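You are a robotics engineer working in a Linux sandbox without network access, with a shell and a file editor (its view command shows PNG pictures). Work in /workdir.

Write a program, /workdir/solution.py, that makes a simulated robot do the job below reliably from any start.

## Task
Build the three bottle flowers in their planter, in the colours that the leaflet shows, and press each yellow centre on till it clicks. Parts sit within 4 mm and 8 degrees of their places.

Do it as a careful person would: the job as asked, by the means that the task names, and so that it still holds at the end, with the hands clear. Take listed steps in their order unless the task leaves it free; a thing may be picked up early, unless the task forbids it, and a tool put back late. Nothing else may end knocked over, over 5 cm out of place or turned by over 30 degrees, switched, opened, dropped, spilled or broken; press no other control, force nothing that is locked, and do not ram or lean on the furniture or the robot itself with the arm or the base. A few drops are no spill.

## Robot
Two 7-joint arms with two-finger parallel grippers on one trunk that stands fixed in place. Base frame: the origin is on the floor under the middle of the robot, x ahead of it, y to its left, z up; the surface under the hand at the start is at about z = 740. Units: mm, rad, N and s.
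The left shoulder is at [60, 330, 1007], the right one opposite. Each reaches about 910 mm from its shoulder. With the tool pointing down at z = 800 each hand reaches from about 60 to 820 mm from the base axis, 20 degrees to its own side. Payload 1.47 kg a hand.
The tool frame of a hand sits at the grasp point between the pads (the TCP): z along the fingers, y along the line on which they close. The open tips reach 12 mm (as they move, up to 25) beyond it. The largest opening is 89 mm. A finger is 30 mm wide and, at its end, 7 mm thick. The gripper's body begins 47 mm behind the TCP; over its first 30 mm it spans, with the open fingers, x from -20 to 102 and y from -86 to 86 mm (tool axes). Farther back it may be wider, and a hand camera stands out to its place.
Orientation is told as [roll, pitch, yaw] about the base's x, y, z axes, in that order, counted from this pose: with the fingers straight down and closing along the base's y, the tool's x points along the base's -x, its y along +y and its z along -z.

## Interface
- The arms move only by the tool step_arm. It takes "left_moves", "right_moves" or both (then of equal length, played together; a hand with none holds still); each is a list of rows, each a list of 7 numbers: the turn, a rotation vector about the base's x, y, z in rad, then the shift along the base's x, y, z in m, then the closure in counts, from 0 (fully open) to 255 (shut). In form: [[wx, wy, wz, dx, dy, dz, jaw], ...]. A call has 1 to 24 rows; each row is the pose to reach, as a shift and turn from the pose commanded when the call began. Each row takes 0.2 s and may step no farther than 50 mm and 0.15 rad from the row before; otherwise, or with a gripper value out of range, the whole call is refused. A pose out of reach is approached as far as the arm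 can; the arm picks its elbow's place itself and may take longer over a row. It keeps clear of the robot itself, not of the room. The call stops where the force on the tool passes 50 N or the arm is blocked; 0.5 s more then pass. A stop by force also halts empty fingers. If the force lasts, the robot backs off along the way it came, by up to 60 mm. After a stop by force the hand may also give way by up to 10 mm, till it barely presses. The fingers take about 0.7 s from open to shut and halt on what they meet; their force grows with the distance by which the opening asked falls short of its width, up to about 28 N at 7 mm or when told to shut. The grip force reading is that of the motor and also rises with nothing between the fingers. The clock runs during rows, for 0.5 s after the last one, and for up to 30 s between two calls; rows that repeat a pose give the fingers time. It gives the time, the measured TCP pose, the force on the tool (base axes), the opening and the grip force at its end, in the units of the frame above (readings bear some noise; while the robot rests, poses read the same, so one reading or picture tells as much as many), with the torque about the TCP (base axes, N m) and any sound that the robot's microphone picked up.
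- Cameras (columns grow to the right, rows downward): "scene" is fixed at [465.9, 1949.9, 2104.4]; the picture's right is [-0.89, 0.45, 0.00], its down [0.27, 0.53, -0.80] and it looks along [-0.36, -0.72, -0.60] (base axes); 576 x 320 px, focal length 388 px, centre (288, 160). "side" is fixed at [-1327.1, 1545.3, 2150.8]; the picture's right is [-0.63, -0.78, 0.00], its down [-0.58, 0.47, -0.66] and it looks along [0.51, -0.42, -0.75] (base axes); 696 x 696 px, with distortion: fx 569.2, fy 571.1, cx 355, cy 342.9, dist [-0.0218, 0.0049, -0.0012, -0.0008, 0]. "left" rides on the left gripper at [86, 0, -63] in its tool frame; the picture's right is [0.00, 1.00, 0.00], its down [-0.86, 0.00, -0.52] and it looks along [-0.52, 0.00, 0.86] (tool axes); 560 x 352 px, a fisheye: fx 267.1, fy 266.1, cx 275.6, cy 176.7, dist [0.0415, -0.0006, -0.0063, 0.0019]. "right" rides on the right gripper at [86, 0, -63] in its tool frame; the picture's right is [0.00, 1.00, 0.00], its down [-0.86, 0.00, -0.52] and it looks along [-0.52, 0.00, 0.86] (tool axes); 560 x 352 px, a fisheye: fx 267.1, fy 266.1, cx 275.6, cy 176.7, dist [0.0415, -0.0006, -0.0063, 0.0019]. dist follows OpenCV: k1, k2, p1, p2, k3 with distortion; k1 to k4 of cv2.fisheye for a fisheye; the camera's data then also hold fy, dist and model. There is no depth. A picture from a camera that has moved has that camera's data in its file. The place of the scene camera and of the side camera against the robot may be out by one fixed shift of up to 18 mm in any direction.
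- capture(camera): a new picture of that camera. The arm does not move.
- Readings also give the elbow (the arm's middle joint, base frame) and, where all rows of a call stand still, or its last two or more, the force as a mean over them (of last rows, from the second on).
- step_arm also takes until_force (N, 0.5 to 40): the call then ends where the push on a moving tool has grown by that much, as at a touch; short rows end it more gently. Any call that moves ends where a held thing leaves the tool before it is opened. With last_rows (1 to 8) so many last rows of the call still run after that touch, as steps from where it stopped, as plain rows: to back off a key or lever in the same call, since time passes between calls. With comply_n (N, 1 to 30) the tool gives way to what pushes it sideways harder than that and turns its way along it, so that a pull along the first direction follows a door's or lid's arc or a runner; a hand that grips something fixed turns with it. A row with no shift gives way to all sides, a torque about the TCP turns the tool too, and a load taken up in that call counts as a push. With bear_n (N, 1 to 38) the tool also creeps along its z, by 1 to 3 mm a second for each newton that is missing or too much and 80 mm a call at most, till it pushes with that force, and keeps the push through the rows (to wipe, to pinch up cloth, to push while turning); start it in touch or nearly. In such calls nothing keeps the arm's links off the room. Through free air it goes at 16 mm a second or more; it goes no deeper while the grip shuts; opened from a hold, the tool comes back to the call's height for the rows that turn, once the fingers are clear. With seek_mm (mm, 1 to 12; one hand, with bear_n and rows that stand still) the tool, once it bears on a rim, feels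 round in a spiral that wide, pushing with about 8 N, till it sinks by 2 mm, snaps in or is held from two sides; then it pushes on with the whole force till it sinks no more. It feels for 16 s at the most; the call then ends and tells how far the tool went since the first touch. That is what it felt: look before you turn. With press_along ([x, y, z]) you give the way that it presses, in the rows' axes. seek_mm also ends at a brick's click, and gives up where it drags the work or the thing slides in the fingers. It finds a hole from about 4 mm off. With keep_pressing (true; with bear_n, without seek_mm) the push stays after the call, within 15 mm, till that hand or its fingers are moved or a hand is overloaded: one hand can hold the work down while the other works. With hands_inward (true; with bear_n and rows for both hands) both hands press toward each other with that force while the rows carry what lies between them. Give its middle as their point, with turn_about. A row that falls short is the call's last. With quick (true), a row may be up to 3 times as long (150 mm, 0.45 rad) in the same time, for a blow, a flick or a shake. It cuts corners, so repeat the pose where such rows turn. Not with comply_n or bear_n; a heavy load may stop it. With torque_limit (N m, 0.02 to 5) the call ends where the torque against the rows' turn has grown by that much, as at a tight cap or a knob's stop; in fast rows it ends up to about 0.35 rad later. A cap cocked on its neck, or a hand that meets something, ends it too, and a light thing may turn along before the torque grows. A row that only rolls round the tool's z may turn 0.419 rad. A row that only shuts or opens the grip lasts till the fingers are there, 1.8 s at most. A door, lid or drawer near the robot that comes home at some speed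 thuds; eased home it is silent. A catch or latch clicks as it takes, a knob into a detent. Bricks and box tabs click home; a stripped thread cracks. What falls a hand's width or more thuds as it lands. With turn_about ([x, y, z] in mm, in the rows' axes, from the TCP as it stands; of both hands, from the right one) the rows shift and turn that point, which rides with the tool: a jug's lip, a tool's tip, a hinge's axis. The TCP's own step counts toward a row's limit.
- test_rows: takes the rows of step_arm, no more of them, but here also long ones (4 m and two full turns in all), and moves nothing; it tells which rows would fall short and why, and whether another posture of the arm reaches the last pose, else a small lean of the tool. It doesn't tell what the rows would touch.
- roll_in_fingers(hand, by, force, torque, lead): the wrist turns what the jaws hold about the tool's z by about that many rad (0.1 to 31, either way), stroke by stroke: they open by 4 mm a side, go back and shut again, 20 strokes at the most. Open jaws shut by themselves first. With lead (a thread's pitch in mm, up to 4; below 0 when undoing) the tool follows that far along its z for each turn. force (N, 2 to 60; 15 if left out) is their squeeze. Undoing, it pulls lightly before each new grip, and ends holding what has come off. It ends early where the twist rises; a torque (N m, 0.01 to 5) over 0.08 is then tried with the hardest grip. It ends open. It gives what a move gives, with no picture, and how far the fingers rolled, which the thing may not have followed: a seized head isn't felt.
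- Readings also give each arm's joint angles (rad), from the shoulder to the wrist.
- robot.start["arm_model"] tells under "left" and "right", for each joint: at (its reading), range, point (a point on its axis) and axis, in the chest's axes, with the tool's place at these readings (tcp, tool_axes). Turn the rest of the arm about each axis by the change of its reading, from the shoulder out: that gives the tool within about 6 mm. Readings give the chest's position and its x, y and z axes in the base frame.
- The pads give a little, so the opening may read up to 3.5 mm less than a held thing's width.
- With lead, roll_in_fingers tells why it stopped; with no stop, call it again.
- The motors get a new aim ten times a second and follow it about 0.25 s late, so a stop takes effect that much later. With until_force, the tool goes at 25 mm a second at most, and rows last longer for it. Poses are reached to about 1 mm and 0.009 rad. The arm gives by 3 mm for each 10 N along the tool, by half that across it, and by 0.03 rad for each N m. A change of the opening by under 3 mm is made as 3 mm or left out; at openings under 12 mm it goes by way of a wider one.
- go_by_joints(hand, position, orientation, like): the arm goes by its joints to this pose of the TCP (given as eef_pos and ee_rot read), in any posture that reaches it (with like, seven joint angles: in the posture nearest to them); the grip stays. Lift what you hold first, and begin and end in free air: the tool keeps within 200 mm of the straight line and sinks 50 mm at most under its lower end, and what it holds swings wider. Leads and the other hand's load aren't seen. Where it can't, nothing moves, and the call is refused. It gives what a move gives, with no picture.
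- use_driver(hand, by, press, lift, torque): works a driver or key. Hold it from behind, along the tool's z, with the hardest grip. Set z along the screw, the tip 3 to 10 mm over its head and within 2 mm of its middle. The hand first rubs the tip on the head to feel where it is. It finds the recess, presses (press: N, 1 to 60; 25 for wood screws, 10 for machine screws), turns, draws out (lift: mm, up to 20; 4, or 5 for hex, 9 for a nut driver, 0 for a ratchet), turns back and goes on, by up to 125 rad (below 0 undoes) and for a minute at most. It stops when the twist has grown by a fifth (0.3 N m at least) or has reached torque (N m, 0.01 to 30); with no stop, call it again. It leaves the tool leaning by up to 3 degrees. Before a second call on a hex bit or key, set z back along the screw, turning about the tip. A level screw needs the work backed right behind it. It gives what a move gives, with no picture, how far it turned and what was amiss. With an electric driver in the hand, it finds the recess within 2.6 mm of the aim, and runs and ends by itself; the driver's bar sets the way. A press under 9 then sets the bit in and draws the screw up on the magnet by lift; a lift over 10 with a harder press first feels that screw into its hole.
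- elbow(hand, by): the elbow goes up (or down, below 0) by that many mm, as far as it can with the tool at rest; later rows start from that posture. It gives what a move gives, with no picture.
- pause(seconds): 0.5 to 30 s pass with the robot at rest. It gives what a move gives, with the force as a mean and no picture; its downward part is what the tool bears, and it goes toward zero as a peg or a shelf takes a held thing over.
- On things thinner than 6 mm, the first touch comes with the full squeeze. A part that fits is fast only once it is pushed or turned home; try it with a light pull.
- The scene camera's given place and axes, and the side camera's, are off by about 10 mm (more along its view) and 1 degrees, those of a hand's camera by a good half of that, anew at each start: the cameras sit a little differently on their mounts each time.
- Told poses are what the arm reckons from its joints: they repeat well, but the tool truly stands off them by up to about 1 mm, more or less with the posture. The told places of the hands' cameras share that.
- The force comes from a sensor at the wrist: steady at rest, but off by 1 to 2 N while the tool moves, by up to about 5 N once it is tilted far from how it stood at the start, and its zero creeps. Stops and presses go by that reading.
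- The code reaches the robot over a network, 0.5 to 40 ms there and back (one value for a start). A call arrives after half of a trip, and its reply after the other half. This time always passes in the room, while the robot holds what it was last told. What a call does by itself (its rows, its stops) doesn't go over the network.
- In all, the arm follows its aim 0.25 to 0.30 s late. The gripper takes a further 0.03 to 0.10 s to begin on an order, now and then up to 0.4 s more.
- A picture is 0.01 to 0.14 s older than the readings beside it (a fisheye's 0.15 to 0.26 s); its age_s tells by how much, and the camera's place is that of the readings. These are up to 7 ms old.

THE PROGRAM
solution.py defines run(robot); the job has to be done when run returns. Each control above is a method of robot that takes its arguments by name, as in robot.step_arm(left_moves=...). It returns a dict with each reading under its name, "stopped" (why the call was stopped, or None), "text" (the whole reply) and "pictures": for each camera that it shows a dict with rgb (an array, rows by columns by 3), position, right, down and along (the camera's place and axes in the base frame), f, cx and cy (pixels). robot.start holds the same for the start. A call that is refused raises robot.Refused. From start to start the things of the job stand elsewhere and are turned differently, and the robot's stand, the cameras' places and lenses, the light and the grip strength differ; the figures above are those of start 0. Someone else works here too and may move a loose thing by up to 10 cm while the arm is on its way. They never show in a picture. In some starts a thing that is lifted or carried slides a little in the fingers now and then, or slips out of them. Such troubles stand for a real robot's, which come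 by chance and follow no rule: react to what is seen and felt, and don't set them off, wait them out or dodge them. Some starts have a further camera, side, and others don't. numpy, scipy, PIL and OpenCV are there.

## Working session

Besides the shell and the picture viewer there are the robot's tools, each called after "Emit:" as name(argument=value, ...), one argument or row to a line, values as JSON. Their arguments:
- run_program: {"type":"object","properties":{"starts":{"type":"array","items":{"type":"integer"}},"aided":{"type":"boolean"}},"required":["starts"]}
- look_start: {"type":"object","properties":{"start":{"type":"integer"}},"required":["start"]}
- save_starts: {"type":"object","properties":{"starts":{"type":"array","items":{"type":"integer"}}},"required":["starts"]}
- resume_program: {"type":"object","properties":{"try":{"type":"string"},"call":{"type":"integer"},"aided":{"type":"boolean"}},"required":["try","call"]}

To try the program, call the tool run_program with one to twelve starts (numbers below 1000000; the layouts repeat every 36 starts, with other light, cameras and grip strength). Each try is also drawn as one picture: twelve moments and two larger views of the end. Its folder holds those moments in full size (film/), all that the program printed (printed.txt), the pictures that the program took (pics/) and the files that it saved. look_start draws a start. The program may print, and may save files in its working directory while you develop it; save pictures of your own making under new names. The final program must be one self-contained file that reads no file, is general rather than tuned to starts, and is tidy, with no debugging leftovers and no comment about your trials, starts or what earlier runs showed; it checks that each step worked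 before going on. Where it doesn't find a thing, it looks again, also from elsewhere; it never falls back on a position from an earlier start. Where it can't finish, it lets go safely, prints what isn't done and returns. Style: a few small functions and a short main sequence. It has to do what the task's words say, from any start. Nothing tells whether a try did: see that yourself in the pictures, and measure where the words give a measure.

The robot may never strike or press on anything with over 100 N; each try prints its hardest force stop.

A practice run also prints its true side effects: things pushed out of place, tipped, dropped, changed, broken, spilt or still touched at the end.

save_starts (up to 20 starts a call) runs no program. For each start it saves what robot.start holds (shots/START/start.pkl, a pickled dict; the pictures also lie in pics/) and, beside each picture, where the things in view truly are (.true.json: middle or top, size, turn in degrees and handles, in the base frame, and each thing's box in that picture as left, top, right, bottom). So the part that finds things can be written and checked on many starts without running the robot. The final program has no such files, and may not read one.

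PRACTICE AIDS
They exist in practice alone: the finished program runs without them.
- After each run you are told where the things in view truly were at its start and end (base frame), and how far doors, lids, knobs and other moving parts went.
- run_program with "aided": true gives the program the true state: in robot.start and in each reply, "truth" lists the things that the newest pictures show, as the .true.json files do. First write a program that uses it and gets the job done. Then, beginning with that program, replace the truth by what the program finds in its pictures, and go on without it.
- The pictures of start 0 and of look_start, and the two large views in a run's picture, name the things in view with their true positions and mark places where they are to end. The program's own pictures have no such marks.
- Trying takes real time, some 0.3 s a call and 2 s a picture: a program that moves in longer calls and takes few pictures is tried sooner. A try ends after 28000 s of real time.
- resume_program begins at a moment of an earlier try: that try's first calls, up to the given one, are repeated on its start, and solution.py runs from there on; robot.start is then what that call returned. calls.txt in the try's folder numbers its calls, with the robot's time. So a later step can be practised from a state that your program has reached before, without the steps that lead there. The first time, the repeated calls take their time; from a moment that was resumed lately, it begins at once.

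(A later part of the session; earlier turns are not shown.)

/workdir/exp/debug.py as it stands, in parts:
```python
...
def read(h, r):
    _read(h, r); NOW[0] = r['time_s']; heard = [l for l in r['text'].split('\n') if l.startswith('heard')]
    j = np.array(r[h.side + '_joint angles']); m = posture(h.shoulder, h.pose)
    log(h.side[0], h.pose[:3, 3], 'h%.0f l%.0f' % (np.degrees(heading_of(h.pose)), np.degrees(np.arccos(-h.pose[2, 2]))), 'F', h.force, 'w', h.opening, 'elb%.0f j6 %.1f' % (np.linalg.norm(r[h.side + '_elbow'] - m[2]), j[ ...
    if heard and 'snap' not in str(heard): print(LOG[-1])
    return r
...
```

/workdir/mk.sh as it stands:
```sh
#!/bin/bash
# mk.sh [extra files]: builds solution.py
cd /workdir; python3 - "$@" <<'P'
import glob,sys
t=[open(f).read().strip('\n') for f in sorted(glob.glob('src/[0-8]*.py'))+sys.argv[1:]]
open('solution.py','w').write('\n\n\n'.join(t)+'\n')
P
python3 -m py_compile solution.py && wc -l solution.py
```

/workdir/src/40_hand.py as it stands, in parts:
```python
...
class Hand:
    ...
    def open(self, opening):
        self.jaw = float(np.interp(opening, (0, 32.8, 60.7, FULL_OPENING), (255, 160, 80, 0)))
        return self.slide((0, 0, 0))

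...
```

```bash
cd /workdir && cat src/70_work.py src/90_main.py exp/debug.py
```

```text
# ---------------------------------------------------------------- the work

# Places to look from, for the left hand: x, y and lean. The second set is for a second look.
LOOKOUTS = (((500, 420, 0.4), (690, 400, 0.7), (640, 60, 0.75)), ((720, 500, 0.6), (600, 280, 0.55), (420, 0, 0.3)))
SEARCH = [np.zeros(3)] * 2 + [radius * turn(UP * (k * 2.1 + (k > 2) * 1.05 + radius))[:, 0]
                              for radius in (1.1, 2.2) for k in range(6)]


class Stuck(Exception):
    """The job cannot be carried on."""


class Setback(Exception):
    """A step did not work and has to be begun again."""


def home_of(hand):
    return tool_pose((380, 480 * hand.sign, 1100), 0.3 * hand.sign, 0.1)


def look_round(hand, places):
    """Pictures from high above this hand's half of the table."""
    pictures = []
    for x, y, lean in places:
        hand.go(tool_pose((x, y * hand.sign, 1080), 0, lean))
        pictures.append(hand.capture())
    return pictures


def survey(hands):
    """Calibrates both cameras and finds everything. Returns the table and the colours of each kind, pot by pot."""
    for hand in hands:
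        hand.go(moved(hand.pose, UP * (1100 - hand.pose[2, 3])))
        hand.swing(home_of(hand))
    views = []
    for places in LOOKOUTS:
        for hand in hands:
            hand.open(FULL_OPENING)
            pictures = look_round(hand, places)
            if places is LOOKOUTS[0]:
                pictures += hand.calibrate(np.array([600, 150 * hand.sign, 1140]))
            views += [hand.view(picture, hand.opening) for picture in pictures]
            hand.go(home_of(hand))
        planter, planter_share = find_planter(views)
        leaflet, leaflet_share = find_leaflet(views, planter)
        beside = [view.without(pieces_of(LEAFLET, leaflet)) for view in views]
        parts = find_kit(beside)
        missing = ["planter"] * (planter_share < 0.5) + ["leaflet"] * (leaflet_share < 0.3) \
            + [part.name for part in parts if part.pose is None]
        if not missing:
            colours = {kind: read_leaflet(views, leaflet, kind) if kind.name in PRINTED_RINGS else kind.colours
                       for kind in KINDS}
            return Table(planter, leaflet, plan_map(beside, "wood", TABLE + 9), parts), colours
    raise Stuck("not found: " + ", ".join(missing))


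class Builder:
    def __init__(self, hands):
        self.hands, self.hand = hands, hands[0]
        self.table = self.colours = self.part = self.held = None

    # ---- moving about

    def use(self, hand):
        if hand is not self.hand:
            self.travel(home_of(self.hand))
        self.hand = hand

    def points(self):
        points = hand_points(round(self.hand.opening))
        return points if self.part is None else np.vstack([points, apply(self.held, self.part.skin)])

    def travel(self, goal, gap=20):
        """Takes the hand, with what it holds, over everything to a pose."""
        hand, room = self.hand, self.table.room()
        for _ in range(2):
            if hand.go(*room.route(hand, goal, self.points(), gap)):
                return self.check_grip()
            self.check_grip()
            high = [within_reach(hand.shoulder, moved(pose, UP * (1200 - pose[2, 3]))) for pose in (hand.pose, goal)]
            hand.go(moved(hand.pose, UP * 30), high[0])
            hand.swing(high[1])
        raise Setback("the arm did not get there")

    def easiest(self, poses, without=()):
        poses = np.array([within_reach(self.hand.shoulder, pose) for pose in poses])
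        costs = self.table.room(without).cost(self.hand.shoulder, poses, self.points())
        return poses[np.argmin(costs + 0.02 * np.arange(len(poses)))]

    def look_beside(self, pose, lift):
        """A view of what lies under the fingers at this pose, from a little above and to the side."""
        ahead = turn(UP * heading_of(pose))
        self.travel(self.easiest([moved(pose, ahead @ (x, y, lift + z)) for z in (0, 40, 90)
                                  for x, y in ((-40, 40), (-40, -40), (-60, 0), (0, 50), (0, -50))]))
        return self.hand.look()

    # ---- finding

    def inspect(self, part, grasp):
        """Takes a close look at a part that is about to be gripped."""
        hover = moved(grasp, way_out(grasp) * (part.height - part.kind.grip + 35))
        views = [self.look_beside(hover, 40)]
        self.travel(self.easiest([moved(hover, UP * z) for z in (0, 30, 60)]), 10)
        views.append(self.hand.look())
        if part.height > 50:
            starts, tilt, enough = [part.pose @ upright((0, 0, 0), yaw) for yaw in (0, np.pi)], 0.03, 1
        else:
            starts, tilt, enough = [part.pose] + rest_poses(part, part.middle() - UP * part.height / 2), 0.2, 0.85
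        part.pose, share = settle(views, part.shape, starts, (5, 5, 4, tilt, tilt, 0.15), enough, (14, 8, 4, 2.5, 2))
        if share < 0.35:
            part.pose = None
            raise Setback(f"the {part.name} is not where it was")

    def search(self, part):
        """Looks for a part that was moved or dropped: first under the hand, then all over the table."""
        table, views = self.table, []
        x, y, _ = self.hand.pose[:3, 3]
        near = [(self.hand, [(x + dx, (y + dy) * self.hand.sign, 0.5) for dx, dy in ((-60, 60), (0, -60))])]
        for hand, places in near + [(hand, places) for places in LOOKOUTS for hand in self.hands]:
            self.use(hand)
            for x, y, lean in places:
                self.travel(within_reach(hand.shoulder, tool_pose((x, y * hand.sign, 1030), 0, lean)))
                views.append(hand.look().without(table.pieces() + pieces_of(LEAFLET, table.leaflet)))
            for part.pose in find_parts(views, part, 1, (750,), True):
                return
        raise Stuck(f"the {part.name} is lost")

    # ---- holding

    def check_grip(self):
        if self.part is not None and self.hand.opening < self.part.kind.width - 4.5:
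            part, self.part = self.part, None
            raise Setback(f"the {part.name} is not in the fingers")

    def measure_grip(self, view):
        """Finds in a picture how the part sits between the fingers."""
        view = view.in_frame(self.hand.pose)
        for reaches in ((6, 4, 2.5, 2), (25, 14, 8, 4, 2.5, 2)):
            held, share = fit([view], self.part.shape, self.held, (2.5, 0.5, 2.5, 0.02, 0.08, 0.05), reaches)
            if share > 0.5:
                break
        if share > 0.3:
            self.held = held

    def fetch(self, part, onward):
        """Picks a part up with the grip that is easiest here and, by the `onward` costs, afterwards."""
        hand, kind = self.hand, part.kind
        hand.open(play_of(kind))
        for close in (False, True):
            grasps = part.pose @ all_grips(kind)
            costs = self.table.pick_costs(hand, part, self.table.room([part])) + onward
            costs += (0.3 if close else 0.03) * np.linalg.norm((grasps - hand.pose)[..., :3, :3], axis=(-1, -2))
            if costs.min() >= BARRED:
                raise Setback(f"no room to grip the {part.name}")
            grasp = grasps[np.unravel_index(costs.argmin(), costs.shape)]
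            if not close:
                self.inspect(part, grasp)
        out = way_out(grasp)
        self.travel(moved(grasp, out * (part.height - kind.grip + 14)), 5)
        hand.feel((grasp - hand.pose)[:3, 3], 4, 3)
        if not hand.near(grasp, 6):
            hand.slide(out * 40)
            raise Setback(f"the fingers met something beside the {part.name}")
        hand.open(0)
        self.part, self.held, part.pose = part, inverse(hand.pose) @ part.pose, None
        if abs(hand.opening - kind.width) > 4:
            self.let_go()
            raise Setback(f"the fingers missed the {part.name}")
        hand.feel(out * kind.draw, 15)
        self.check_grip()
        self.measure_grip(hand.look())

    def let_go(self):
        part, self.part = self.part, None
        part.pose = self.hand.pose @ self.held
        self.hand.open(max(play_of(part.kind), round(self.hand.opening) + 6))
        above = self.table.room().levels[2][cells(self.hand.pose[:3, 3])] - apply(part.pose, UP * part.kind.grip)[2]
        self.hand.slide(way_out(self.hand.pose) * np.clip(above + 30, 40, 100), 12)

    def foot(self):
        return (self.hand.pose @ self.held)[:3, 3]

    # ---- putting on

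    def find_mouth(self, pot, views):
        """Where the foot of the held part has to enter and where it has to end, or None if that doesn't show."""
        table, kind = self.table, self.part.kind
        if kind in (STEM_KIND, SLEEVE_KIND):
            planter, share = fit(views, PLANTER, table.planter, (4, 4, 1.5, 0, 0, 0.03))
            if share < 0.45:
                return None
            table.move_planter(planter)
        if kind is STEM_KIND:
            pot_pose, share = fit(views, POT_TOP, table.on_pot(pot, 0), (1.5, 1.5, 0.5, 0, 0, 0), (3, 2))
            return pot_pose[:3, 3], pot_pose[:3, 3] + UP * kind.seat
        stem, share = fit(views, STEM_TIP, table.on_pot(pot, STEM_KIND.seat), (4, 4, 1.5, 0, 0, 0), (14, 8, 4, 2.5, 2))
        mouth = stem[:3, 3] + UP * (kind.mouth - STEM_KIND.seat)
        end = table.on_pot(pot, 0)[:3, 3] if kind is SLEEVE_KIND else mouth + UP * (kind.seat - kind.mouth)
        return (mouth, end) if share > 0.3 else None

    def over(self, point, yaw):
        """The tool's pose with the held part upright and its foot at this point."""
        return upright(point, yaw_of(self.table.planter) + yaw) @ inverse(self.held)

    def bring(self, pot):
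        """Carries the held part over its pot. Returns its turn, the mouth and the end of its way in."""
        hand, table, kind = self.hand, self.table, self.part.kind
        for _ in range(2):
            yaws = yaws_of(kind)
            poses = np.array([self.over(table.on_pot(pot, kind.seat)[:3, 3], yaw) for yaw in yaws])
            costs = table.place_costs(hand, kind, pot, poses)
            costs += 0.05 * np.linalg.norm((poses - hand.pose)[:, :3, :3], axis=(-1, -2))
            if costs.min() >= BARRED:
                raise Setback(f"no room to put the {self.part.name} on")
            yaw, views = yaws[costs.argmin()], []
            hover = self.over(table.on_pot(pot, kind.mouth + 14)[:3, 3], yaw)
            for pose, lift in ((hover, 15), (moved(hover, turn(UP * heading_of(hover)) @ (-5, -50, 0)), 0)):
                view = self.look_beside(pose, lift)
                self.measure_grip(view)
                views.append(view.without(pieces_of(self.part.shape, hand.pose @ self.held)))
            way = self.find_mouth(pot, views)
            if way:
                return yaw, *way
            self.find_planter_again()
        raise Setback("the pot does not show")

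    def find_planter_again(self):
        hand, views = self.hand, []
        x, y, _ = self.table.planter[:3, 3]
        for dx, dy in ((-140, 60), (-140, -60), (-40, 0)):
            self.travel(within_reach(hand.shoulder, tool_pose((x + dx, y + dy, 1120), 0, 0.45)))
            views.append(hand.look().without(pieces_of(LEAFLET, self.table.leaflet)))
        planter, share = find_planter(views)
        if share > 0.3:
            self.table.move_planter(planter)

    def thread(self, yaw, mouth, end):
        """Starts the held part into its hole or onto its stem, feeling round the mouth if it stands on the rim."""
        hand, depth = self.hand, min(9, (mouth - end)[2] - 4)
        self.travel(self.over(mouth + UP * 10, yaw), 4)
        for offset in SEARCH:
            self.measure_grip(hand.look())
            hand.go(self.over(mouth + offset + UP * 4, yaw))
            for force in (4, 6):
                hand.feel(mouth + offset - UP * depth - self.foot(), force, 0.8)
                self.check_grip()
                if self.foot()[2] < mouth[2] - depth + 1.5:
                    return
                if self.foot()[2] > mouth[2] - 1.5:
                    break
            hand.slide(UP * (mouth[2] + 8 - self.foot()[2]))
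        raise Setback(f"the {self.part.name} does not go on")

    def lower(self, end):
        """Slides the threaded part down till it sits."""
        hand = self.hand
        while self.foot()[2] > end[2] + 12 and hand.feel(
                (end - self.foot()) * min(1, 90 / (self.foot() - end)[2], 1 - 8 / (self.foot() - end)[2]), 6):
            pass
        for force in (3, 6, 9):
            if hand.opening > self.part.kind.width - 4.5 and self.foot()[2] > end[2] + 2.5:
                hand.feel(end - UP * 4 - self.foot(), force, 1.2)

    def press(self):
        """Pushes straight down, ever harder, till the centre clicks."""
        hand, clicked = self.hand, False
        for force in (20, 27, 35):
            clicked = clicked or "snap" in hand.slide(-UP * 44, 2, until_force=force)["text"]
            for _ in range(4):
                if hand.force[2] > 3:
                    hand.slide(UP * hand.force[2] * 0.6)
            if clicked:
                break
        return clicked

    def put_on(self, pot):
        hand, part, kind = self.hand, self.part, self.part.kind
        yaw, mouth, end = self.bring(pot)
        self.thread(yaw, mouth, end)
        if kind is CENTRE_KIND:
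            part.clicked = self.press()
        else:
            self.lower(end)
        self.let_go()
        part.pot = pot
        view = hand.look()
        pose, share = fit([view], part.shape, upright(end, yaw_of(part.pose)), (2, 2, 3, 0.03, 0.03, 0.1))
        part.pose = upright(end, yaw_of(part.pose))

    # ---- the order of things

    def put_aside(self, room):
        """Sets the held part down where it will be easy to take again."""
        hand, part = self.hand, self.part
        poses = np.array([upright(spot, yaw) @ inverse(self.held)
                          for spot in self.table.free_spots(part.radius) for yaw in HEADINGS[::5]])
        costs = room.cost(hand.shoulder, poses, hand_points(play_of(part.kind)))
        goal = poses[np.argmin(costs + np.linalg.norm(poses[:, :2, 3] - self.table.planter[:2, 3], axis=1) / 1000)]
        self.travel(moved(goal, UP * 25))
        hand.feel(-UP * 30, 3, 1.5)
        self.check_grip()
        self.let_go()

    def make_way(self, part):
        """Moves a part out now if the flowers would leave too little room to reach it later."""
        table = self.table
        later = table.room([other for other in table.parts if other is part or other.height > 50],
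                           table.built(part.kind))
        if min(table.pick_costs(hand, part, later).min() for hand in self.hands) > 2.5:
            room = table.room([part])
            self.use(min(self.hands, key=lambda hand: table.pick_costs(hand, part, room).min()))
            self.fetch(part, 0)
            self.put_aside(table.room(extra=table.built(part.kind)))

    def choose(self, kind):
        """The part, pot, hand and onward costs to go on with: the hardest pair of the easiest pairing."""
        table = self.table
        parts = [part for part in table.parts if part.kind is kind and part.pot is None]
        pots = [pot for pot in range(3) if all(part.kind is not kind for part in table.flower(pot))]
        ways = {}
        for hand in self.hands:
            picks = [table.pick_costs(hand, part, table.room([part])) for part in parts]
            for pot in pots:
                onward = table.onward_costs(hand, kind, pot)
                for part, pick in zip(parts, picks):
                    cost = (pick + onward).min() + 0.15 * (hand is not self.hand)
                    if cost < ways.get((part, pot), (np.inf,))[0]:
                        ways[part, pot] = cost, part, pot, hand, onward
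        pairings = [[ways[pair] for pair in zip(parts, order)] for order in permutations(pots)
                    if all(part.colour == self.colours[kind][pot] for part, pot in zip(parts, order))]
        pairing = min(pairings, key=lambda pairs: sum(min(way[0], 20) for way in pairs))
        return max(pairing, key=lambda way: way[0] if way[0] < BARRED else -way[0])[1:]

    def add(self, kind):
        part, pot, hand, onward = self.choose(kind)
        self.use(hand)
        self.fetch(part, onward)
        self.put_on(pot)

    def persist(self, step, subject):
        """Does a step, and after a setback finds what has moved and does it again."""
        for _ in range(6):
            try:
                for part in self.table.parts:
                    if part.pose is None:
                        self.search(part)
                return step(subject)
            except Setback as setback:
                print("Trying again:", setback)
                if self.part is not None:
                    self.put_aside(self.table.room())
        raise Stuck("too many setbacks")
def run(robot):
    builder = Builder([Hand(robot, "left"), Hand(robot, "right")])
    try:
        builder.table, builder.colours = survey(builder.hands)
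        for part in builder.table.parts:
            if part.height < 50:
                builder.persist(builder.make_way, part)
        for kind in KINDS:
            for _ in POTS:
                builder.persist(builder.add, kind)
        builder.travel(home_of(builder.hand))
    except Stuck as trouble:
        print("Stopped:", trouble)
import pickle, time, traceback
np.set_printoptions(precision=1, suppress=True, linewidth=200)
SHOTS, LOG, STACK, NOW = [], [], [], [0.0]
def log(*a): LOG.append('%5.0f ' % NOW[0] + '. ' * len(STACK) + ' '.join(str(x) for x in a))
def pp(p): return '%s ax%s yaw %.0f' % (p[:3, 3], np.degrees(p[:2, 2]) if p[2, 2] > .7 else np.round(p[:3, 2], 2), np.degrees(yaw_of(p)))
_capture = Hand.capture
def capture(h):
    pic = _capture(h); SHOTS.append(dict(name='/'.join(STACK), side=h.side, pic=pic, pose=h.pose.copy(), opening=h.opening, camera=h.camera, balance=h.balance)); log('pic', len(SHOTS) - 1); return pic
Hand.capture = capture
_read = Hand.read
def read(h, r):
    _read(h, r); NOW[0] = r['time_s']; heard = [l for l in r['text'].split('\n') if l.startswith('heard')]
    j = np.array(r[h.side + '_joint angles']); m = posture(h.shoulder, h.pose)
    log(h.side[0], h.pose[:3, 3], 'h%.0f l%.0f' % (np.degrees(heading_of(h.pose)), np.degrees(np.arccos(-h.pose[2, 2]))), 'F', h.force, 'w', h.opening, 'elb%.0f j6 %.1f' % (np.linalg.norm(r[h.side + '_elbow'] - m[2]), j[5]), (r['stopped'] or '')[:110].replace('the force on the tool changed by as much as was asked; the commanded pose now lies on t', 'touch'), *heard)
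    if heard and 'snap' not in str(heard): print(LOG[-1])
    return r
Hand.read = read
_fit = fit
def fit(views, shape, pose, freedom, reaches=(8, 5, 3, 2)):
    p, s = _fit(views, shape, pose, freedom, reaches)
    if STACK and STACK[-1] not in ('survey', 'search', 'inspect', 'find_planter_again'): log('fit', list(shape), pp(p), 'd', (p - pose)[:3, 3], 'share %.2f' % s)
    return p, s
_settle = settle
def settle(views, shape, starts, *a):
    p, s = _settle(views, shape, starts, *a); log('settle', list(shape), pp(p), 'd', (p - starts[0])[:3, 3], 'share %.2f' % s); return p, s
def traced(f, name):
    def g(*a, **k):
        log(name, *[getattr(x, 'name', x) for x in a if isinstance(x, (Part, Kind, int))]); STACK.append(name)
        try: return f(*a, **k)
        except Setback as e: log('SETBACK', e); raise
        finally: STACK.pop()
    return g
for n in dir(Builder):
    if n in 'inspect search fetch let_go bring find_planter_again thread lower press put_on put_aside make_way add press_again check turn_over'.split(): setattr(Builder, n, traced(getattr(Builder, n), n))
survey = traced(survey, 'survey')
_run = run
def run(robot):
    t0 = time.time()
    try: _run(robot)
    except Exception: traceback.print_exc(); raise
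    finally:
        for s in SHOTS:
            if s['name'] == 'survey':
                last = [x for x in SHOTS if x['side'] == s['side']][-1]; s.update(camera=last['camera'], balance=last['balance'])
        pickle.dump(SHOTS, open('shots.pkl', 'wb')); open('log.txt', 'w').write('\n'.join(LOG) + '\n'); print('real %.0f cpu %.0f pics %d' % (time.time() - t0, time.process_time(), len(SHOTS)))
```

Emit:
run_program(
  starts=[0,3],
)

```text
start 0: the program crashed; ended at 55 s after 36 calls; force stops 0; side effects: none; picture: runs/011_start0/film.png
truly, at the start (base frame, mm): plaster planter middle [607.0, -6.0, 780.0], turned -97.0 degrees; flower stem middle [513.0, -413.0, 826.0], turned -86.0 degrees; leaf sleeve middle [499.0, -332.0, 787.0], turned -86.0 degrees; large petal ring middle [688.0, 382.0, 759.0], turned 12.0 degrees; small petal ring middle [579.0, 185.0, 758.0], turned -131.0 degrees; flower stem middle [598.0, -406.0, 826.0], turned -86.0 degrees; leaf sleeve middle [591.0, -324.0, 787.0], turned -86.0 degrees; large petal ring middle [480.0, 132.0, 749.0], turned 127.0 degrees; small petal ring middle [685.0, 265.0, 758.0], turned -46.0 degrees; flower stem middle [682.0, -399.0, 826.0], turned -86.0 degrees; leaf sleeve middle [683.0, -317.0, 787.0], turned -86.0 degrees; large petal ring middle [497.0, 525.0, 749.0], turned 94.0 degrees; small petal ring middle [481.0, 28.0, 749.0], turned -167.0 degrees; flower centre middle [471.0, -427.0, 756.0], turned 152.0 degrees; flower centre middle [746.0, -423.0, 753.0], turned -108.0 degrees; flower centre middle [759.0, -48.0, 747.0], turned 15.0 degrees
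truly, at the end (base frame, mm): plaster planter middle [607.0, -6.0, 780.0], turned -97.0 degrees; flower stem middle [513.0, -413.0, 826.0], turned -86.0 degrees; leaf sleeve middle [499.0, -332.0, 787.0], turned -86.0 degrees; large petal ring middle [688.0, 382.0, 759.0], turned 12.0 degrees; small petal ring middle [579.0, 185.0, 758.0], turned -131.0 degrees; flower stem middle [598.0, -406.0, 826.0], turned -86.0 degrees; leaf sleeve middle [591.0, -324.0, 787.0], turned -86.0 degrees; large petal ring middle [480.0, 132.0, 749.0], turned 127.0 degrees; small petal ring middle [685.0, 265.0, 758.0], turned -46.0 degrees; flower stem middle [682.0, -399.0, 826.0], turned -86.0 degrees; leaf sleeve middle [683.0, -317.0, 787.0], turned -86.0 degrees; large petal ring middle [497.0, 525.0, 749.0], turned 94.0 degrees; small petal ring middle [481.0, 28.0, 749.0], turned -167.0 degrees; flower centre middle [471.0, -427.0, 756.0], turned 152.0 degrees; flower centre middle [746.0, -423.0, 753.0], turned -108.0 degrees; flower centre middle [759.0, -48.0, 747.0], turned 15.0 degrees
Traceback (most recent call last):
  File "solution.py", line 1321, in run
    try: _run(robot)
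         ~~~~^^^^^^^
  File "solution.py", line 1271, in run
    builder.table, builder.colours = survey(builder.hands)
                                     ~~~~~~^^^^^^^^^^^^^^^
  File "solution.py", line 1311, in g
    try: return f(*a, **k)
                ~^^^^^^^^^
  File "solution.py", line 961, in survey
    missing = ["planter"] * (planter_share < 0.5) + ["leaflet"] * (leaflet_share < 0.3) \
              ~~~~~~~~~~~~^~~~~~~~~~~~~~~~~~~~~~~
TypeError: can't multiply sequence by non-int of type 'numpy.bool'
real 78 cpu 19 pics 14
Traceback (most recent call last):
  File "solution.py", line 1321, in run
    try: _run(robot)
         ~~~~^^^^^^^
  File "solution.py", line 1271, in run
    builder.table, builder.colours = survey(builder.hands)
                                     ~~~~~~^^^^^^^^^^^^^^^
  File "solution.py", line 1311, in g
    try: return f(*a, **k)
                ~^^^^^^^^^
  File "solution.py", line 961, in survey
    missing = ["planter"] * (planter_share < 0.5) + ["leaflet"] * (leaflet_share < 0.3) \
              ~~~~~~~~~~~~^~~~~~~~~~~~~~~~~~~~~~~
TypeError: can't multiply sequence by non-int of type 'numpy.bool'

start 3: the program crashed; ended at 54 s after 36 calls; force stops 0; side effects: none; picture: runs/011_start3/film.png
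truly, at the start (base frame, mm): plaster planter middle [600.0, 4.0, 780.0], turned -85.0 degrees; flower stem middle [469.0, -413.0, 826.0], turned -94.0 degrees; leaf sleeve middle [468.0, -330.0, 787.0], turned -94.0 degrees; large petal ring middle [763.0, 468.0, 749.0], turned 7.0 degrees; small petal ring middle [481.0, 177.0, 758.0], turned 95.0 degrees; flower stem middle [554.0, -419.0, 826.0], turned -94.0 degrees; leaf sleeve middle [560.0, -337.0, 787.0], turned -94.0 degrees; large petal ring middle [610.0, 528.0, 749.0], turned -67.0 degrees; small petal ring middle [724.0, -96.0, 749.0], turned -111.0 degrees; flower stem middle [639.0, -425.0, 826.0], turned -94.0 degrees; leaf sleeve middle [652.0, -343.0, 787.0], turned -94.0 degrees; large petal ring middle [626.0, 360.0, 759.0], turned -111.0 degrees; small petal ring middle [488.0, 324.0, 758.0], turned 100.0 degrees; flower centre middle [472.0, 58.0, 747.0], turned -129.0 degrees; flower centre middle [443.0, -58.0, 747.0], turned -178.0 degrees; flower centre middle [700.0, -213.0, 756.0], turned 106.0 degrees
truly, at the end (base frame, mm): plaster planter middle [600.0, 4.0, 780.0], turned -85.0 degrees; flower stem middle [469.0, -413.0, 826.0], turned -94.0 degrees; leaf sleeve middle [468.0, -330.0, 787.0], turned -94.0 degrees; large petal ring middle [763.0, 468.0, 749.0], turned 7.0 degrees; small petal ring middle [481.0, 177.0, 758.0], turned 95.0 degrees; flower stem middle [554.0, -419.0, 826.0], turned -94.0 degrees; leaf sleeve middle [560.0, -337.0, 787.0], turned -94.0 degrees; large petal ring middle [610.0, 528.0, 749.0], turned -67.0 degrees; small petal ring middle [724.0, -96.0, 749.0], turned -111.0 degrees; flower stem middle [639.0, -425.0, 826.0], turned -94.0 degrees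; leaf sleeve middle [652.0, -343.0, 787.0], turned -94.0 degrees; large petal ring middle [626.0, 360.0, 759.0], turned -111.0 degrees; small petal ring middle [488.0, 324.0, 758.0], turned 100.0 degrees; flower centre middle [472.0, 58.0, 747.0], turned -129.0 degrees; flower centre middle [443.0, -58.0, 747.0], turned -178.0 degrees; flower centre middle [700.0, -213.0, 756.0], turned 106.0 degrees
Traceback (most recent call last):
  File "solution.py", line 1321, in run
    try: _run(robot)
         ~~~~^^^^^^^
  File "solution.py", line 1271, in run
    builder.table, builder.colours = survey(builder.hands)
                                     ~~~~~~^^^^^^^^^^^^^^^
  File "solution.py", line 1311, in g
    try: return f(*a, **k)
                ~^^^^^^^^^
  File "solution.py", line 961, in survey
    missing = ["planter"] * (planter_share < 0.5) + ["leaflet"] * (leaflet_share < 0.3) \
              ~~~~~~~~~~~~^~~~~~~~~~~~~~~~~~~~~~~
TypeError: can't multiply sequence by non-int of type 'numpy.bool'
real 73 cpu 19 pics 14
Traceback (most recent call last):
  File "solution.py", line 1321, in run
    try: _run(robot)
         ~~~~^^^^^^^
  File "solution.py", line 1271, in run
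    builder.table, builder.colours = survey(builder.hands)
                                     ~~~~~~^^^^^^^^^^^^^^^
  File "solution.py", line 1311, in g
    try: return f(*a, **k)
                ~^^^^^^^^^
  File "solution.py", line 961, in survey
    missing = ["planter"] * (planter_share < 0.5) + ["leaflet"] * (leaflet_share < 0.3) \
              ~~~~~~~~~~~~^~~~~~~~~~~~~~~~~~~~~~~
TypeError: can't multiply sequence by non-int of type 'numpy.bool'
```

```bash
cd /workdir && python3 - <<'P'
import re
s=open('src/70_work.py').read()
s=s.replace('''        missing = ["planter"] * (planter_share < 0.5) + ["leaflet"] * (leaflet_share < 0.3) \\
            + [part.name for part in parts if part.pose is None]
''','''        missing = [part.name for part in parts if part.pose is None]
        missing += [name for name, share in (("planter", planter_share), ("leaflet", leaflet_share)) if share < 0.3]
''')
open('src/70_work.py','w').write(s)
P
./mk.sh src/90_main.py exp/debug.py; cat runs/011_start0/log.txt | cut -c1-150 | tail -40
```

```text
1327 solution.py
   21 . pic 3
   23 . l [ 566.8  118.1 1039.8] h40 l29 F [ 0.1 -0.2  0. ] w 88.9 elb12 j6 1.2 
   23 . pic 4
   26 . l [ 518.5  147.  1065.5] h0 l5 F [ 0.2  0.  -0.2] w 88.9 elb3 j6 1.3 
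   26 . pic 5
   29 . l [ 563.2  177.4 1038.8] h-40 l29 F [ 0.4 -0.1 -0.5] w 88.9 elb5 j6 0.7 
   29 . pic 6
   32 . l [ 379.1  479.9 1100.5] h17 l6 F [ 0.   0.2 -0.2] w 88.9 elb7 j6 1.4 
   34 . r [ 379.9 -479.9 1099.8] h-17 l6 F [ 0.1  0.1 -0.1] w 88.9 elb2 j6 1.4 
   36 . r [ 500.2 -420.3 1080.3] h-0 l23 F [ 0.5  0.  -0.2] w 88.9 elb4 j6 0.9 
   36 . pic 7
   38 . r [ 689.6 -399.6 1080.1] h0 l40 F [ 0.4 -0.1 -0.4] w 88.9 elb2 j6 0.4 
   38 . pic 8
   41 . r [ 640.7  -60.4 1079.7] h0 l43 F [ 0.5  0.1 -0.5] w 88.9 elb11 j6 0.6 
   41 . pic 9
   43 . r [ 554.4 -149.8 1044. ] h0 l29 F [ 0.3  0.2 -0.2] w 88.9 elb14 j6 0.7 
   43 . pic 10
   45 . r [ 564.5 -181.6 1055.4] h40 l28 F [ 0.4 -0.1 -0.2] w 88.9 elb2 j6 0.8 
   45 . pic 11
   48 . r [ 523.8 -151.8 1079.9] h0 l6 F [ 0.3  0.2 -0.2] w 88.9 elb1 j6 1.3 
   48 . pic 12
   50 . r [ 563.4 -120.2 1055.8] h-40 l28 F [ 0.1  0.3 -0.1] w 88.9 elb5 j6 1.2 
   50 . pic 13
   55 . r [ 380.2 -479.9 1099.1] h-18 l6 F [0.1 0.2 0.1] w 88.9 elb80 j6 1.4 
   55 . settle ['soil', 'clay'] [607.5  -4.3 742.5] ax[0. 0.] yaw -97 d [-0.   0.7  2.5] share 0.89
   55 . settle ['green', 'yellow'] [ 682.9 -397.8  748.3] ax[-0. -0.] yaw 3 d [ 0.4 -0.3 -0.7] share 0.73
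   55 . settle ['green', 'yellow'] [ 598.5 -404.   748.3] ax[-0.1 -0. ] yaw -2 d [ 1.   1.  -0.7] share 0.72
   55 . settle ['green', 'yellow'] [ 513.7 -410.8  748. ] ax[-0.1  0.1] yaw -5 d [ 1.2  1.7 -1. ] share 0.71
   55 . settle ['green'] [ 591.8 -321.3  748.5] ax[ 0.1 -0. ] yaw -86 d [-0.7  1.2 -0.5] share 0.84
   55 . settle ['green'] [ 683.8 -314.4  747.2] ax[-0.3 -0. ] yaw -86 d [ 1.3  0.6 -1.8] share 0.86
   55 . settle ['green'] [ 500.2 -328.5  748.2] ax[0.2 0.1] yaw -85 d [ -4.8 -13.5  -0.8] share 0.83
   55 . settle ['red'] [498.3 526.6 739.2] ax[0.  0.5] yaw -26 d [-1.7  4.1 -5.9] share 0.95
   55 . settle ['pink'] [481.5 133.6 741.8] ax[-0.2 -0.5] yaw 7 d [-1.   1.1 -3.3] share 0.91
   55 . settle ['purple'] [689.2 383.9 749.3] ax[3.5 0.6] yaw 12 d [-3.3 -3.6  4.1] share 0.96
   55 . settle ['blue'] [485.   29.7 742.2] ax[-1.6 -0.8] yaw -23 d [-0.  -0.3 -2.8] share 0.91
   55 . settle ['white'] [685.8 267.6 749.5] ax[-0.5 -0. ] yaw 26 d [-1.7 -4.9  4.5] share 0.94
   55 . settle ['orange'] [581.5 187.5 748.4] ax[0.5 0.3] yaw 13 d [1.5 0.  3.4] share 0.95
   55 . settle ['yellow'] [760.1 -45.5 742.2] ax[-4.3 -0.1] yaw 5 d [ 0.1  2.  -2.8] share 0.81
   55 . settle ['yellow'] [ 745.3 -421.6  745. ] ax[10.4  1.1] yaw 6 d [ 0.3 -1.6  0. ] share 0.87
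   55 . settle ['yellow'] [ 471.2 -425.   748.2] ax[-0.4  1.9] yaw -1 d [3.7 2.5 3.2] share 0.93
```

Emit:
run_program(
  starts=[0],
)

```text
start 0: the program ran to its end; ended at 780 s after 422 calls; force stops 0; side effects: none; picture: runs/012_start0/film.png
truly, at the start (base frame, mm): plaster planter middle [607.0, -6.0, 780.0], turned -97.0 degrees; flower stem middle [513.0, -413.0, 826.0], turned -86.0 degrees; leaf sleeve middle [499.0, -332.0, 787.0], turned -86.0 degrees; large petal ring middle [688.0, 382.0, 759.0], turned 12.0 degrees; small petal ring middle [579.0, 185.0, 758.0], turned -131.0 degrees; flower stem middle [598.0, -406.0, 826.0], turned -86.0 degrees; leaf sleeve middle [591.0, -324.0, 787.0], turned -86.0 degrees; large petal ring middle [480.0, 132.0, 749.0], turned 127.0 degrees; small petal ring middle [685.0, 265.0, 758.0], turned -46.0 degrees; flower stem middle [682.0, -399.0, 826.0], turned -86.0 degrees; leaf sleeve middle [683.0, -317.0, 787.0], turned -86.0 degrees; large petal ring middle [497.0, 525.0, 749.0], turned 94.0 degrees; small petal ring middle [481.0, 28.0, 749.0], turned -167.0 degrees; flower centre middle [471.0, -427.0, 756.0], turned 152.0 degrees; flower centre middle [746.0, -423.0, 753.0], turned -108.0 degrees; flower centre middle [759.0, -48.0, 747.0], turned 15.0 degrees
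truly, at the end (base frame, mm): plaster planter middle [607.0, -6.0, 780.0], turned -97.0 degrees; flower stem middle [607.0, -6.0, 867.0], turned -82.0 degrees; leaf sleeve middle [595.0, -100.0, 824.0], turned -73.0 degrees; large petal ring middle [618.0, 88.0, 885.0], turned 23.0 degrees; small petal ring middle [617.0, 87.0, 904.0], turned -139.0 degrees; flower stem middle [595.0, -99.0, 833.0], turned -86.0 degrees; leaf sleeve middle [607.0, -7.0, 858.0], turned -73.0 degrees; large petal ring middle [606.0, -5.0, 905.0], turned -157.0 degrees; small petal ring middle [607.0, -6.0, 924.0], turned -67.0 degrees; flower stem middle [619.0, 88.0, 847.0], turned -37.0 degrees; leaf sleeve middle [619.0, 87.0, 838.0], turned -71.0 degrees; large petal ring middle [595.0, -100.0, 871.0], turned 83.0 degrees; small petal ring middle [594.0, -100.0, 890.0], turned -140.0 degrees; flower centre middle [595.0, -99.0, 907.0], turned 150.0 degrees; flower centre middle [618.0, 88.0, 921.0], turned -110.0 degrees; flower centre middle [606.0, -5.0, 941.0], turned 19.0 degrees
Trying again: the fingers missed the pink large ring
Trying again: the pink large ring is not where it was
real 1205 cpu 60 pics 126
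```

View /workdir/runs/012_start0/film.png

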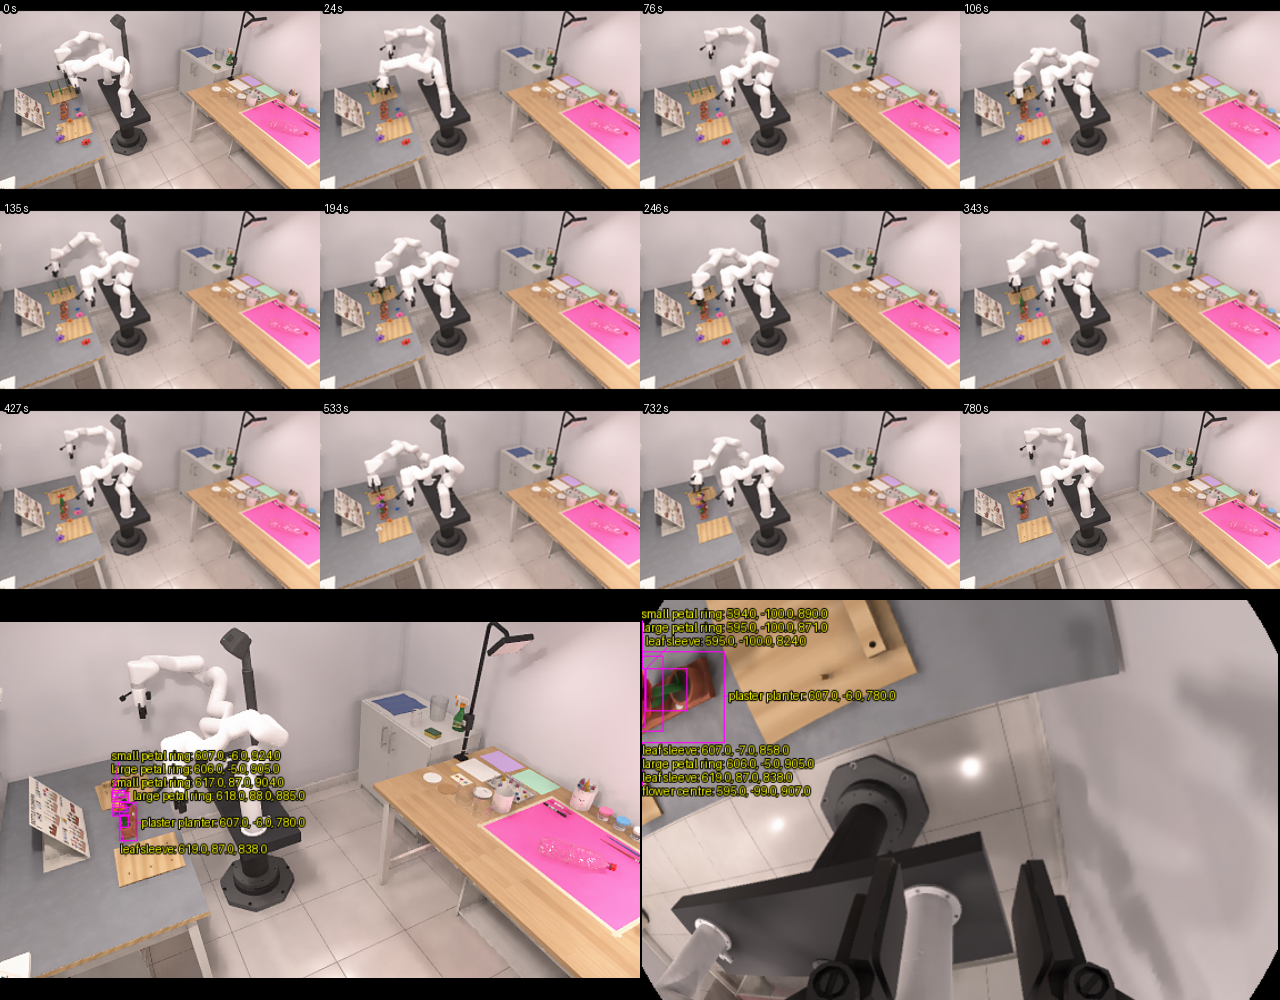

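```bash
cd /workdir && mkdir -p keep && ./mk.sh src/90_main.py && cp solution.py keep/v1.py && ./mk.sh src/90_main.py exp/debug.py; ls runs/012_start0; sed -n 62,190p runs/012_start0/log.txt | cut -c1-150
```

```text
1280 solution.py
1327 solution.py
calls.txt
film
film.png
log.txt
pics
printed.txt
shots.pkl
solution.py
   55 make_way yellow centre
   55 make_way yellow centre
   55 make_way yellow centre
   55 add stem
   76 . l [ 380.   480.1 1099.2] h17 l6 F [-0.2  0.3  0.2] w 88.9 elb8 j6 1.4 
   76 . fetch green stem
   78 . . r [ 380.2 -479.7 1099.7] h-17 l6 F [0.3 0.4 0. ] w 21.6 elb80 j6 1.4 
   78 . . inspect green stem
   82 . . . r [ 657.6 -346.9 1004.1] h-18 l17 F [ 0.3  0.3 -0.1] w 21.6 elb13 j6 0.9 
   82 . . . pic 14
   84 . . . r [ 682.3 -398.7  964.7] h-18 l17 F [ 0.4  0.2 -0.2] w 21.6 elb21 j6 0.8 
   84 . . . pic 15
   84 . . . settle ['green', 'yellow'] [ 683.  -397.1  748.6] ax[-0.2 -0.2] yaw 6 d [0.4 0.3 0.8] share 0.68
   86 . . r [ 682.7 -397.3  944.5] h-18 l17 F [0.2 0.4 0. ] w 21.6 elb23 j6 0.7 
   91 . . r [ 682.3 -398.1  881.7] h-18 l17 F [ 0.5  0.3 -0.1] w 21.6 elb30 j6 0.6 
   92 . . r [ 682.5 -397.7  881.8] h-18 l17 F [0.2 0.4 0. ] w 7.9 elb29 j6 0.6 
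   95 . . r [ 682.2 -398.1  921.8] h-18 l17 F [ 0.4  0.3 -0.2] w 7.9 elb27 j6 0.7 
   95 . . pic 16
   95 . . fit ['green', 'yellow'] [-39.   -0.2 126.5] ax[ 0.3  0.  -1. ] yaw -155 d [ 0.  -0.2 -0.8] share 0.89
   95 . put_on 2
   95 . . bring 2
  100 . . . r [568.3 111.3 964.2] h23 l17 F [ 0.4  0.5 -0.2] w 7.9 elb6 j6 0.9 
  100 . . . pic 17
  100 . . . fit ['green', 'yellow'] [-39.6  -0.2 126.5] ax[ 0.3  0.  -1. ] yaw -155 d [-0.6  0.   0. ] share 0.89
  102 . . . r [582.6  62.9 948.8] h23 l17 F [ 0.3  0.1 -0.2] w 7.9 elb5 j6 0.8 
  102 . . . pic 18
  102 . . . fit ['green', 'yellow'] [-39.6  -0.3 126.5] ax[ 0.3  0.  -1. ] yaw -155 d [ 0.  -0.1  0. ] share 0.90
  102 . . . fit ['soil', 'clay'] [606.6  -3.8 740.8] ax[0. 0.] yaw -97 d [-0.4  0.5 -1.7] share 0.95
  102 . . . fit ['soil', 'dark'] [618.7  89.4 800.8] ax[0. 0.] yaw -97 d [ 0.  -0.   0.1] share 0.98
  102 . . thread
  105 . . . r [620.   90.5 943.3] h23 l17 F [ 0.6  0.3 -0.3] w 7.9 elb2 j6 0.9 
  105 . . . pic 19
  105 . . . fit ['green', 'yellow'] [-39.5  -0.9 126.2] ax[ 0.3  0.  -1. ] yaw -153 d [ 0.1 -0.7 -0.3] share 0.86
  106 . . . r [619.5  89.7 937.4] h23 l17 F [ 0.3  0.2 -0.2] w 7.9 elb2 j6 0.9 
  109 . . . r [619.7  90.4 929.4] h23 l17 F [ 0.4  0.1 -0.5] w 7.9 elb1 j6 0.9 stopped in row 14 (right hand): the force on the tool changed by as muc
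  112 . . . r [620.5  90.5 930.3] h23 l17 F [0.  0.1 0.5] w 7.9 elb1 j6 0.9 stopped in row 8 (right hand): the force on the tool changed by as much as
  113 . . . r [620.4  90.3 941. ] h23 l17 F [ 0.5  0.2 -0.4] w 7.9 elb1 j6 0.9 
  113 . . . pic 20
  113 . . . fit ['green', 'yellow'] [-39.7  -0.8 125.7] ax[ 0.3  0.  -0.9] yaw -153 d [-0.2  0.1 -0.5] share 0.81
  114 . . . r [619.   90.3 937.2] h23 l17 F [ 0.5  0.2 -0.3] w 7.9 elb2 j6 0.9 
  119 . . . r [620.   90.2 923.7] h23 l17 F [ 0.6  0.3 -0.1] w 7.9 elb1 j6 0.9 
  119 . . lower
  120 . . . r [620.4  90.3 910.3] h23 l17 F [-0.8 -0.4 -0.2] w 7.9 elb2 j6 0.8 
  123 . . . r [619.9  90.2 902.2] h23 l17 F [0.1 0.3 0.1] w 7.9 elb2 j6 0.8 stopped in row 11 (right hand): the force on the tool changed by as much a
  123 . . let_go
  124 . . . r [619.9  90.2 902.2] h23 l17 F [ 0.4  0.3 -0.3] w 21.6 elb2 j6 0.8 
  127 . . . r [619.4  90.9 980.3] h23 l17 F [ 0.3  0.3 -0.3] w 21.6 elb2 j6 1.0 
  127 . . pic 21
  127 . . fit ['green', 'yellow'] [614.5  87.9 770.9] ax[1.8 0.6] yaw 47 d [-4.2 -1.5  0.1] share 0.75
  127 add stem
  127 . fetch green stem
  128 . . r [619.5  90.7 979.9] h23 l17 F [ 0.3  0.3 -0.4] w 21.6 elb2 j6 1.0 
  128 . . inspect green stem
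  133 . . . r [ 544.1 -386.8 1004.4] h28 l17 F [ 0.7  0.4 -0.3] w 21.6 elb13 j6 0.9 
  133 . . . pic 22
  135 . . . r [ 598.2 -404.7  964.5] h28 l17 F [ 0.5  0.1 -0.3] w 21.6 elb9 j6 0.8 
  135 . . . pic 23
  135 . . . settle ['green', 'yellow'] [ 597.8 -404.3  748.5] ax[-0.  -0.1] yaw -2 d [-0.6 -0.4  0.5] share 0.68
  137 . . r [ 598.6 -403.7  944.7] h28 l17 F [ 0.5  0.2 -0.2] w 21.6 elb11 j6 0.8 
  142 . . r [ 597.4 -404.8  881.5] h28 l17 F [ 0.4  0.2 -0.3] w 21.6 elb17 j6 0.6 
  144 . . r [ 597.5 -404.8  881.6] h28 l17 F [ 0.4  0.4 -0.1] w 7.9 elb17 j6 0.6 
  146 . . r [ 597.1 -404.7  921.5] h28 l17 F [ 0.3  0.1 -0.5] w 7.9 elb12 j6 0.7 
  146 . . pic 24
  146 . . fit ['green', 'yellow'] [-39.5  -0.3 126.4] ax[ 0.3 -0.  -1. ] yaw 150 d [-0.7  0.  -0.9] share 0.84
  146 . put_on 0
  146 . . bring 0
  151 . . . r [541.3 -81.1 948.1] h29 l17 F [ 0.3  0.4 -0.2] w 7.9 elb1 j6 0.7 
  151 . . . pic 25
  151 . . . fit ['green', 'yellow'] [-39.3  -0.2 126.2] ax[ 0.3  0.  -1. ] yaw 150 d [ 0.3  0.1 -0.2] share 0.90
  153 . . . r [ 562.1 -127.   933.3] h29 l17 F [ 0.1  0.  -0.2] w 7.9 elb1 j6 0.6 
  153 . . . pic 26
  153 . . . fit ['green', 'yellow'] [-39.3  -0.2 126.1] ax[ 0.3  0.  -1. ] yaw 151 d [-0.  -0.  -0.1] share 0.90
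  153 . . . fit ['soil', 'clay'] [606.7  -4.2 740.7] ax[0. 0.] yaw -97 d [ 0.1 -0.3 -0.1] share 0.93
  153 . . . fit ['soil', 'dark'] [594.6 -97.3 786.7] ax[0. 0.] yaw -97 d [-0.   0.1  0. ] share 0.98
  153 . . thread
  155 . . . r [595.7 -96.3 928.8] h29 l17 F [ 0.3  0.2 -0.3] w 7.9 elb3 j6 0.6 
  155 . . . pic 27
  155 . . . fit ['green', 'yellow'] [-39.2  -0.8 125.7] ax[ 0.3  0.  -1. ] yaw 153 d [ 0.1 -0.6 -0.4] share 0.81
  156 . . . r [594.4 -97.4 922.1] h29 l17 F [ 0.5  0.4 -0.3] w 7.9 elb3 j6 0.6 
  161 . . . r [594.3 -95.6 909.5] h29 l17 F [-0.5 -0.7 -0.9] w 7.9 elb3 j6 0.6 
  161 . . lower
  162 . . . r [595.2 -95.7 896.6] h29 l17 F [ 0.   0.1 -0.3] w 7.9 elb4 j6 0.6 
  165 . . . r [595.  -95.7 888.4] h29 l17 F [0.3 0.3 0.4] w 7.9 elb4 j6 0.5 stopped in row 11 (right hand): the force on the tool changed by as much a
  165 . . let_go
  166 . . . r [595.1 -95.7 888.4] h29 l17 F [ 0.3  0.2 -0.6] w 21.6 elb4 j6 0.5 
  169 . . . r [594.7 -95.3 966.7] h29 l17 F [ 0.4  0.1 -0.4] w 21.6 elb2 j6 0.7 
  169 . . pic 28
  169 . . fit ['green', 'yellow'] [591.7 -98.8 756.7] ax[1.4 0.6] yaw -2 d [-2.9 -1.5 -0. ] share 0.71
  169 add stem
  169 . fetch green stem
  170 . . r [594.7 -95.3 966.3] h29 l17 F [ 0.3  0.  -0.4] w 21.6 elb2 j6 0.7 
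  170 . . inspect green stem
  174 . . . r [ 457.7 -399.2 1004.6] h34 l17 F [ 0.3  0.3 -0.1] w 21.6 elb53 j6 0.9 
  174 . . . pic 29
  176 . . . r [ 513.6 -410.6  963.6] h34 l17 F [ 0.3  0.3 -0.3] w 21.6 elb24 j6 0.8 
  176 . . . pic 30
  176 . . . settle ['green', 'yellow'] [ 512.8 -411.1  747.6] ax[ 0. -0.] yaw -3 d [-0.6 -0.6 -0.2] share 0.69
  178 . . r [ 512.7 -411.6  943.3] h34 l17 F [ 0.4  0.2 -0.1] w 21.6 elb21 j6 0.8 
  183 . . r [ 513.8 -411.   881.4] h34 l17 F [ 0.2  0.3 -0.1] w 21.6 elb3 j6 0.6 
  185 . . r [ 513.8 -411.   881.5] h34 l17 F [ 0.5  0.3 -0.1] w 7.9 elb3 j6 0.6 
  187 . . r [ 513.9 -411.   921.3] h34 l17 F [ 0.6  0.2 -0.5] w 7.9 elb15 j6 0.7 
  187 . . pic 31
  187 . . fit ['green', 'yellow'] [-39.4  -0.2 126.7] ax[ 0.3  0.  -1. ] yaw 143 d [ 0.4 -0.2 -1.1] share 0.81
  187 . put_on 1
  187 . . bring 1
  191 . . . r [552.    6.9 982.6] h35 l17 F [ 0.4  0.1 -0.5] w 7.9 elb3 j6 0.8 
  191 . . . pic 32
  191 . . . fit ['green', 'yellow'] [-39.6  -0.2 126.3] ax[ 0.3  0.  -1. ] yaw 144 d [-0.3  0.1 -0.4] share 0.90
  194 . . . r [578.2 -37.4 967.1] h35 l16 F [ 0.5  0.4 -0.3] w 7.9 elb3 j6 0.8 
  194 . . . pic 33
  194 . . . fit ['green', 'yellow'] [-39.6  -0.2 126.2] ax[ 0.3  0.  -1. ] yaw 144 d [ 0.  -0.  -0.1] share 0.90
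  194 . . . fit ['soil', 'clay'] [606.5  -4.3 740.4] ax[0. 0.] yaw -97 d [-0.2 -0.2 -0.3] share 0.91
  194 . . . fit ['soil', 'dark'] [606.6  -4.3 820.4] ax[0. 0.] yaw -97 d [0.1 0.  0.1] share 0.97
  194 . . thread
  196 . . . r [607.9  -2.4 962.7] h36 l17 F [ 0.4  0.2 -0.2] w 7.9 elb3 j6 0.8 
  196 . . . pic 34
  196 . . . fit ['green', 'yellow'] [-39.2  -0.8 125.9] ax[ 0.3  0.  -1. ] yaw 146 d [ 0.4 -0.6 -0.4] share 0.82
  197 . . . r [607.7  -3.5 956.3] h36 l17 F [0.5 0.1 0. ] w 7.9 elb3 j6 0.8 
  202 . . . r [607.4  -3.5 942.9] h36 l17 F [0.7 0.4 0. ] w 7.9 elb3 j6 0.8 
  202 . . lower
  203 . . . r [607.4  -3.4 931.1] h36 l17 F [ 0.6 -0.1 -0.2] w 7.9 elb3 j6 0.7 
  206 . . . r [607.4  -3.1 922.4] h36 l17 F [0.6 0.1 0.1] w 7.9 elb3 j6 0.7 stopped in row 11 (right hand): the force on the tool changed by as much a
  206 . . let_go
  207 . . . r [607.4  -3.1 922.5] h36 l17 F [ 0.4  0.1 -0.4] w 21.6 elb3 j6 0.7 
  210 . . . r [ 607.2   -3.  1000.3] h36 l17 F [ 0.5  0.3 -0.4] w 21.6 elb3 j6 0.9 
  210 . . pic 35
  210 . . fit ['green', 'yellow'] [603.3  -6.1 790.2] ax[1.4 0.8] yaw -1 d [-3.3 -1.8 -0.3] share 0.73
  210 add sleeve
  210 . fetch green sleeve
```

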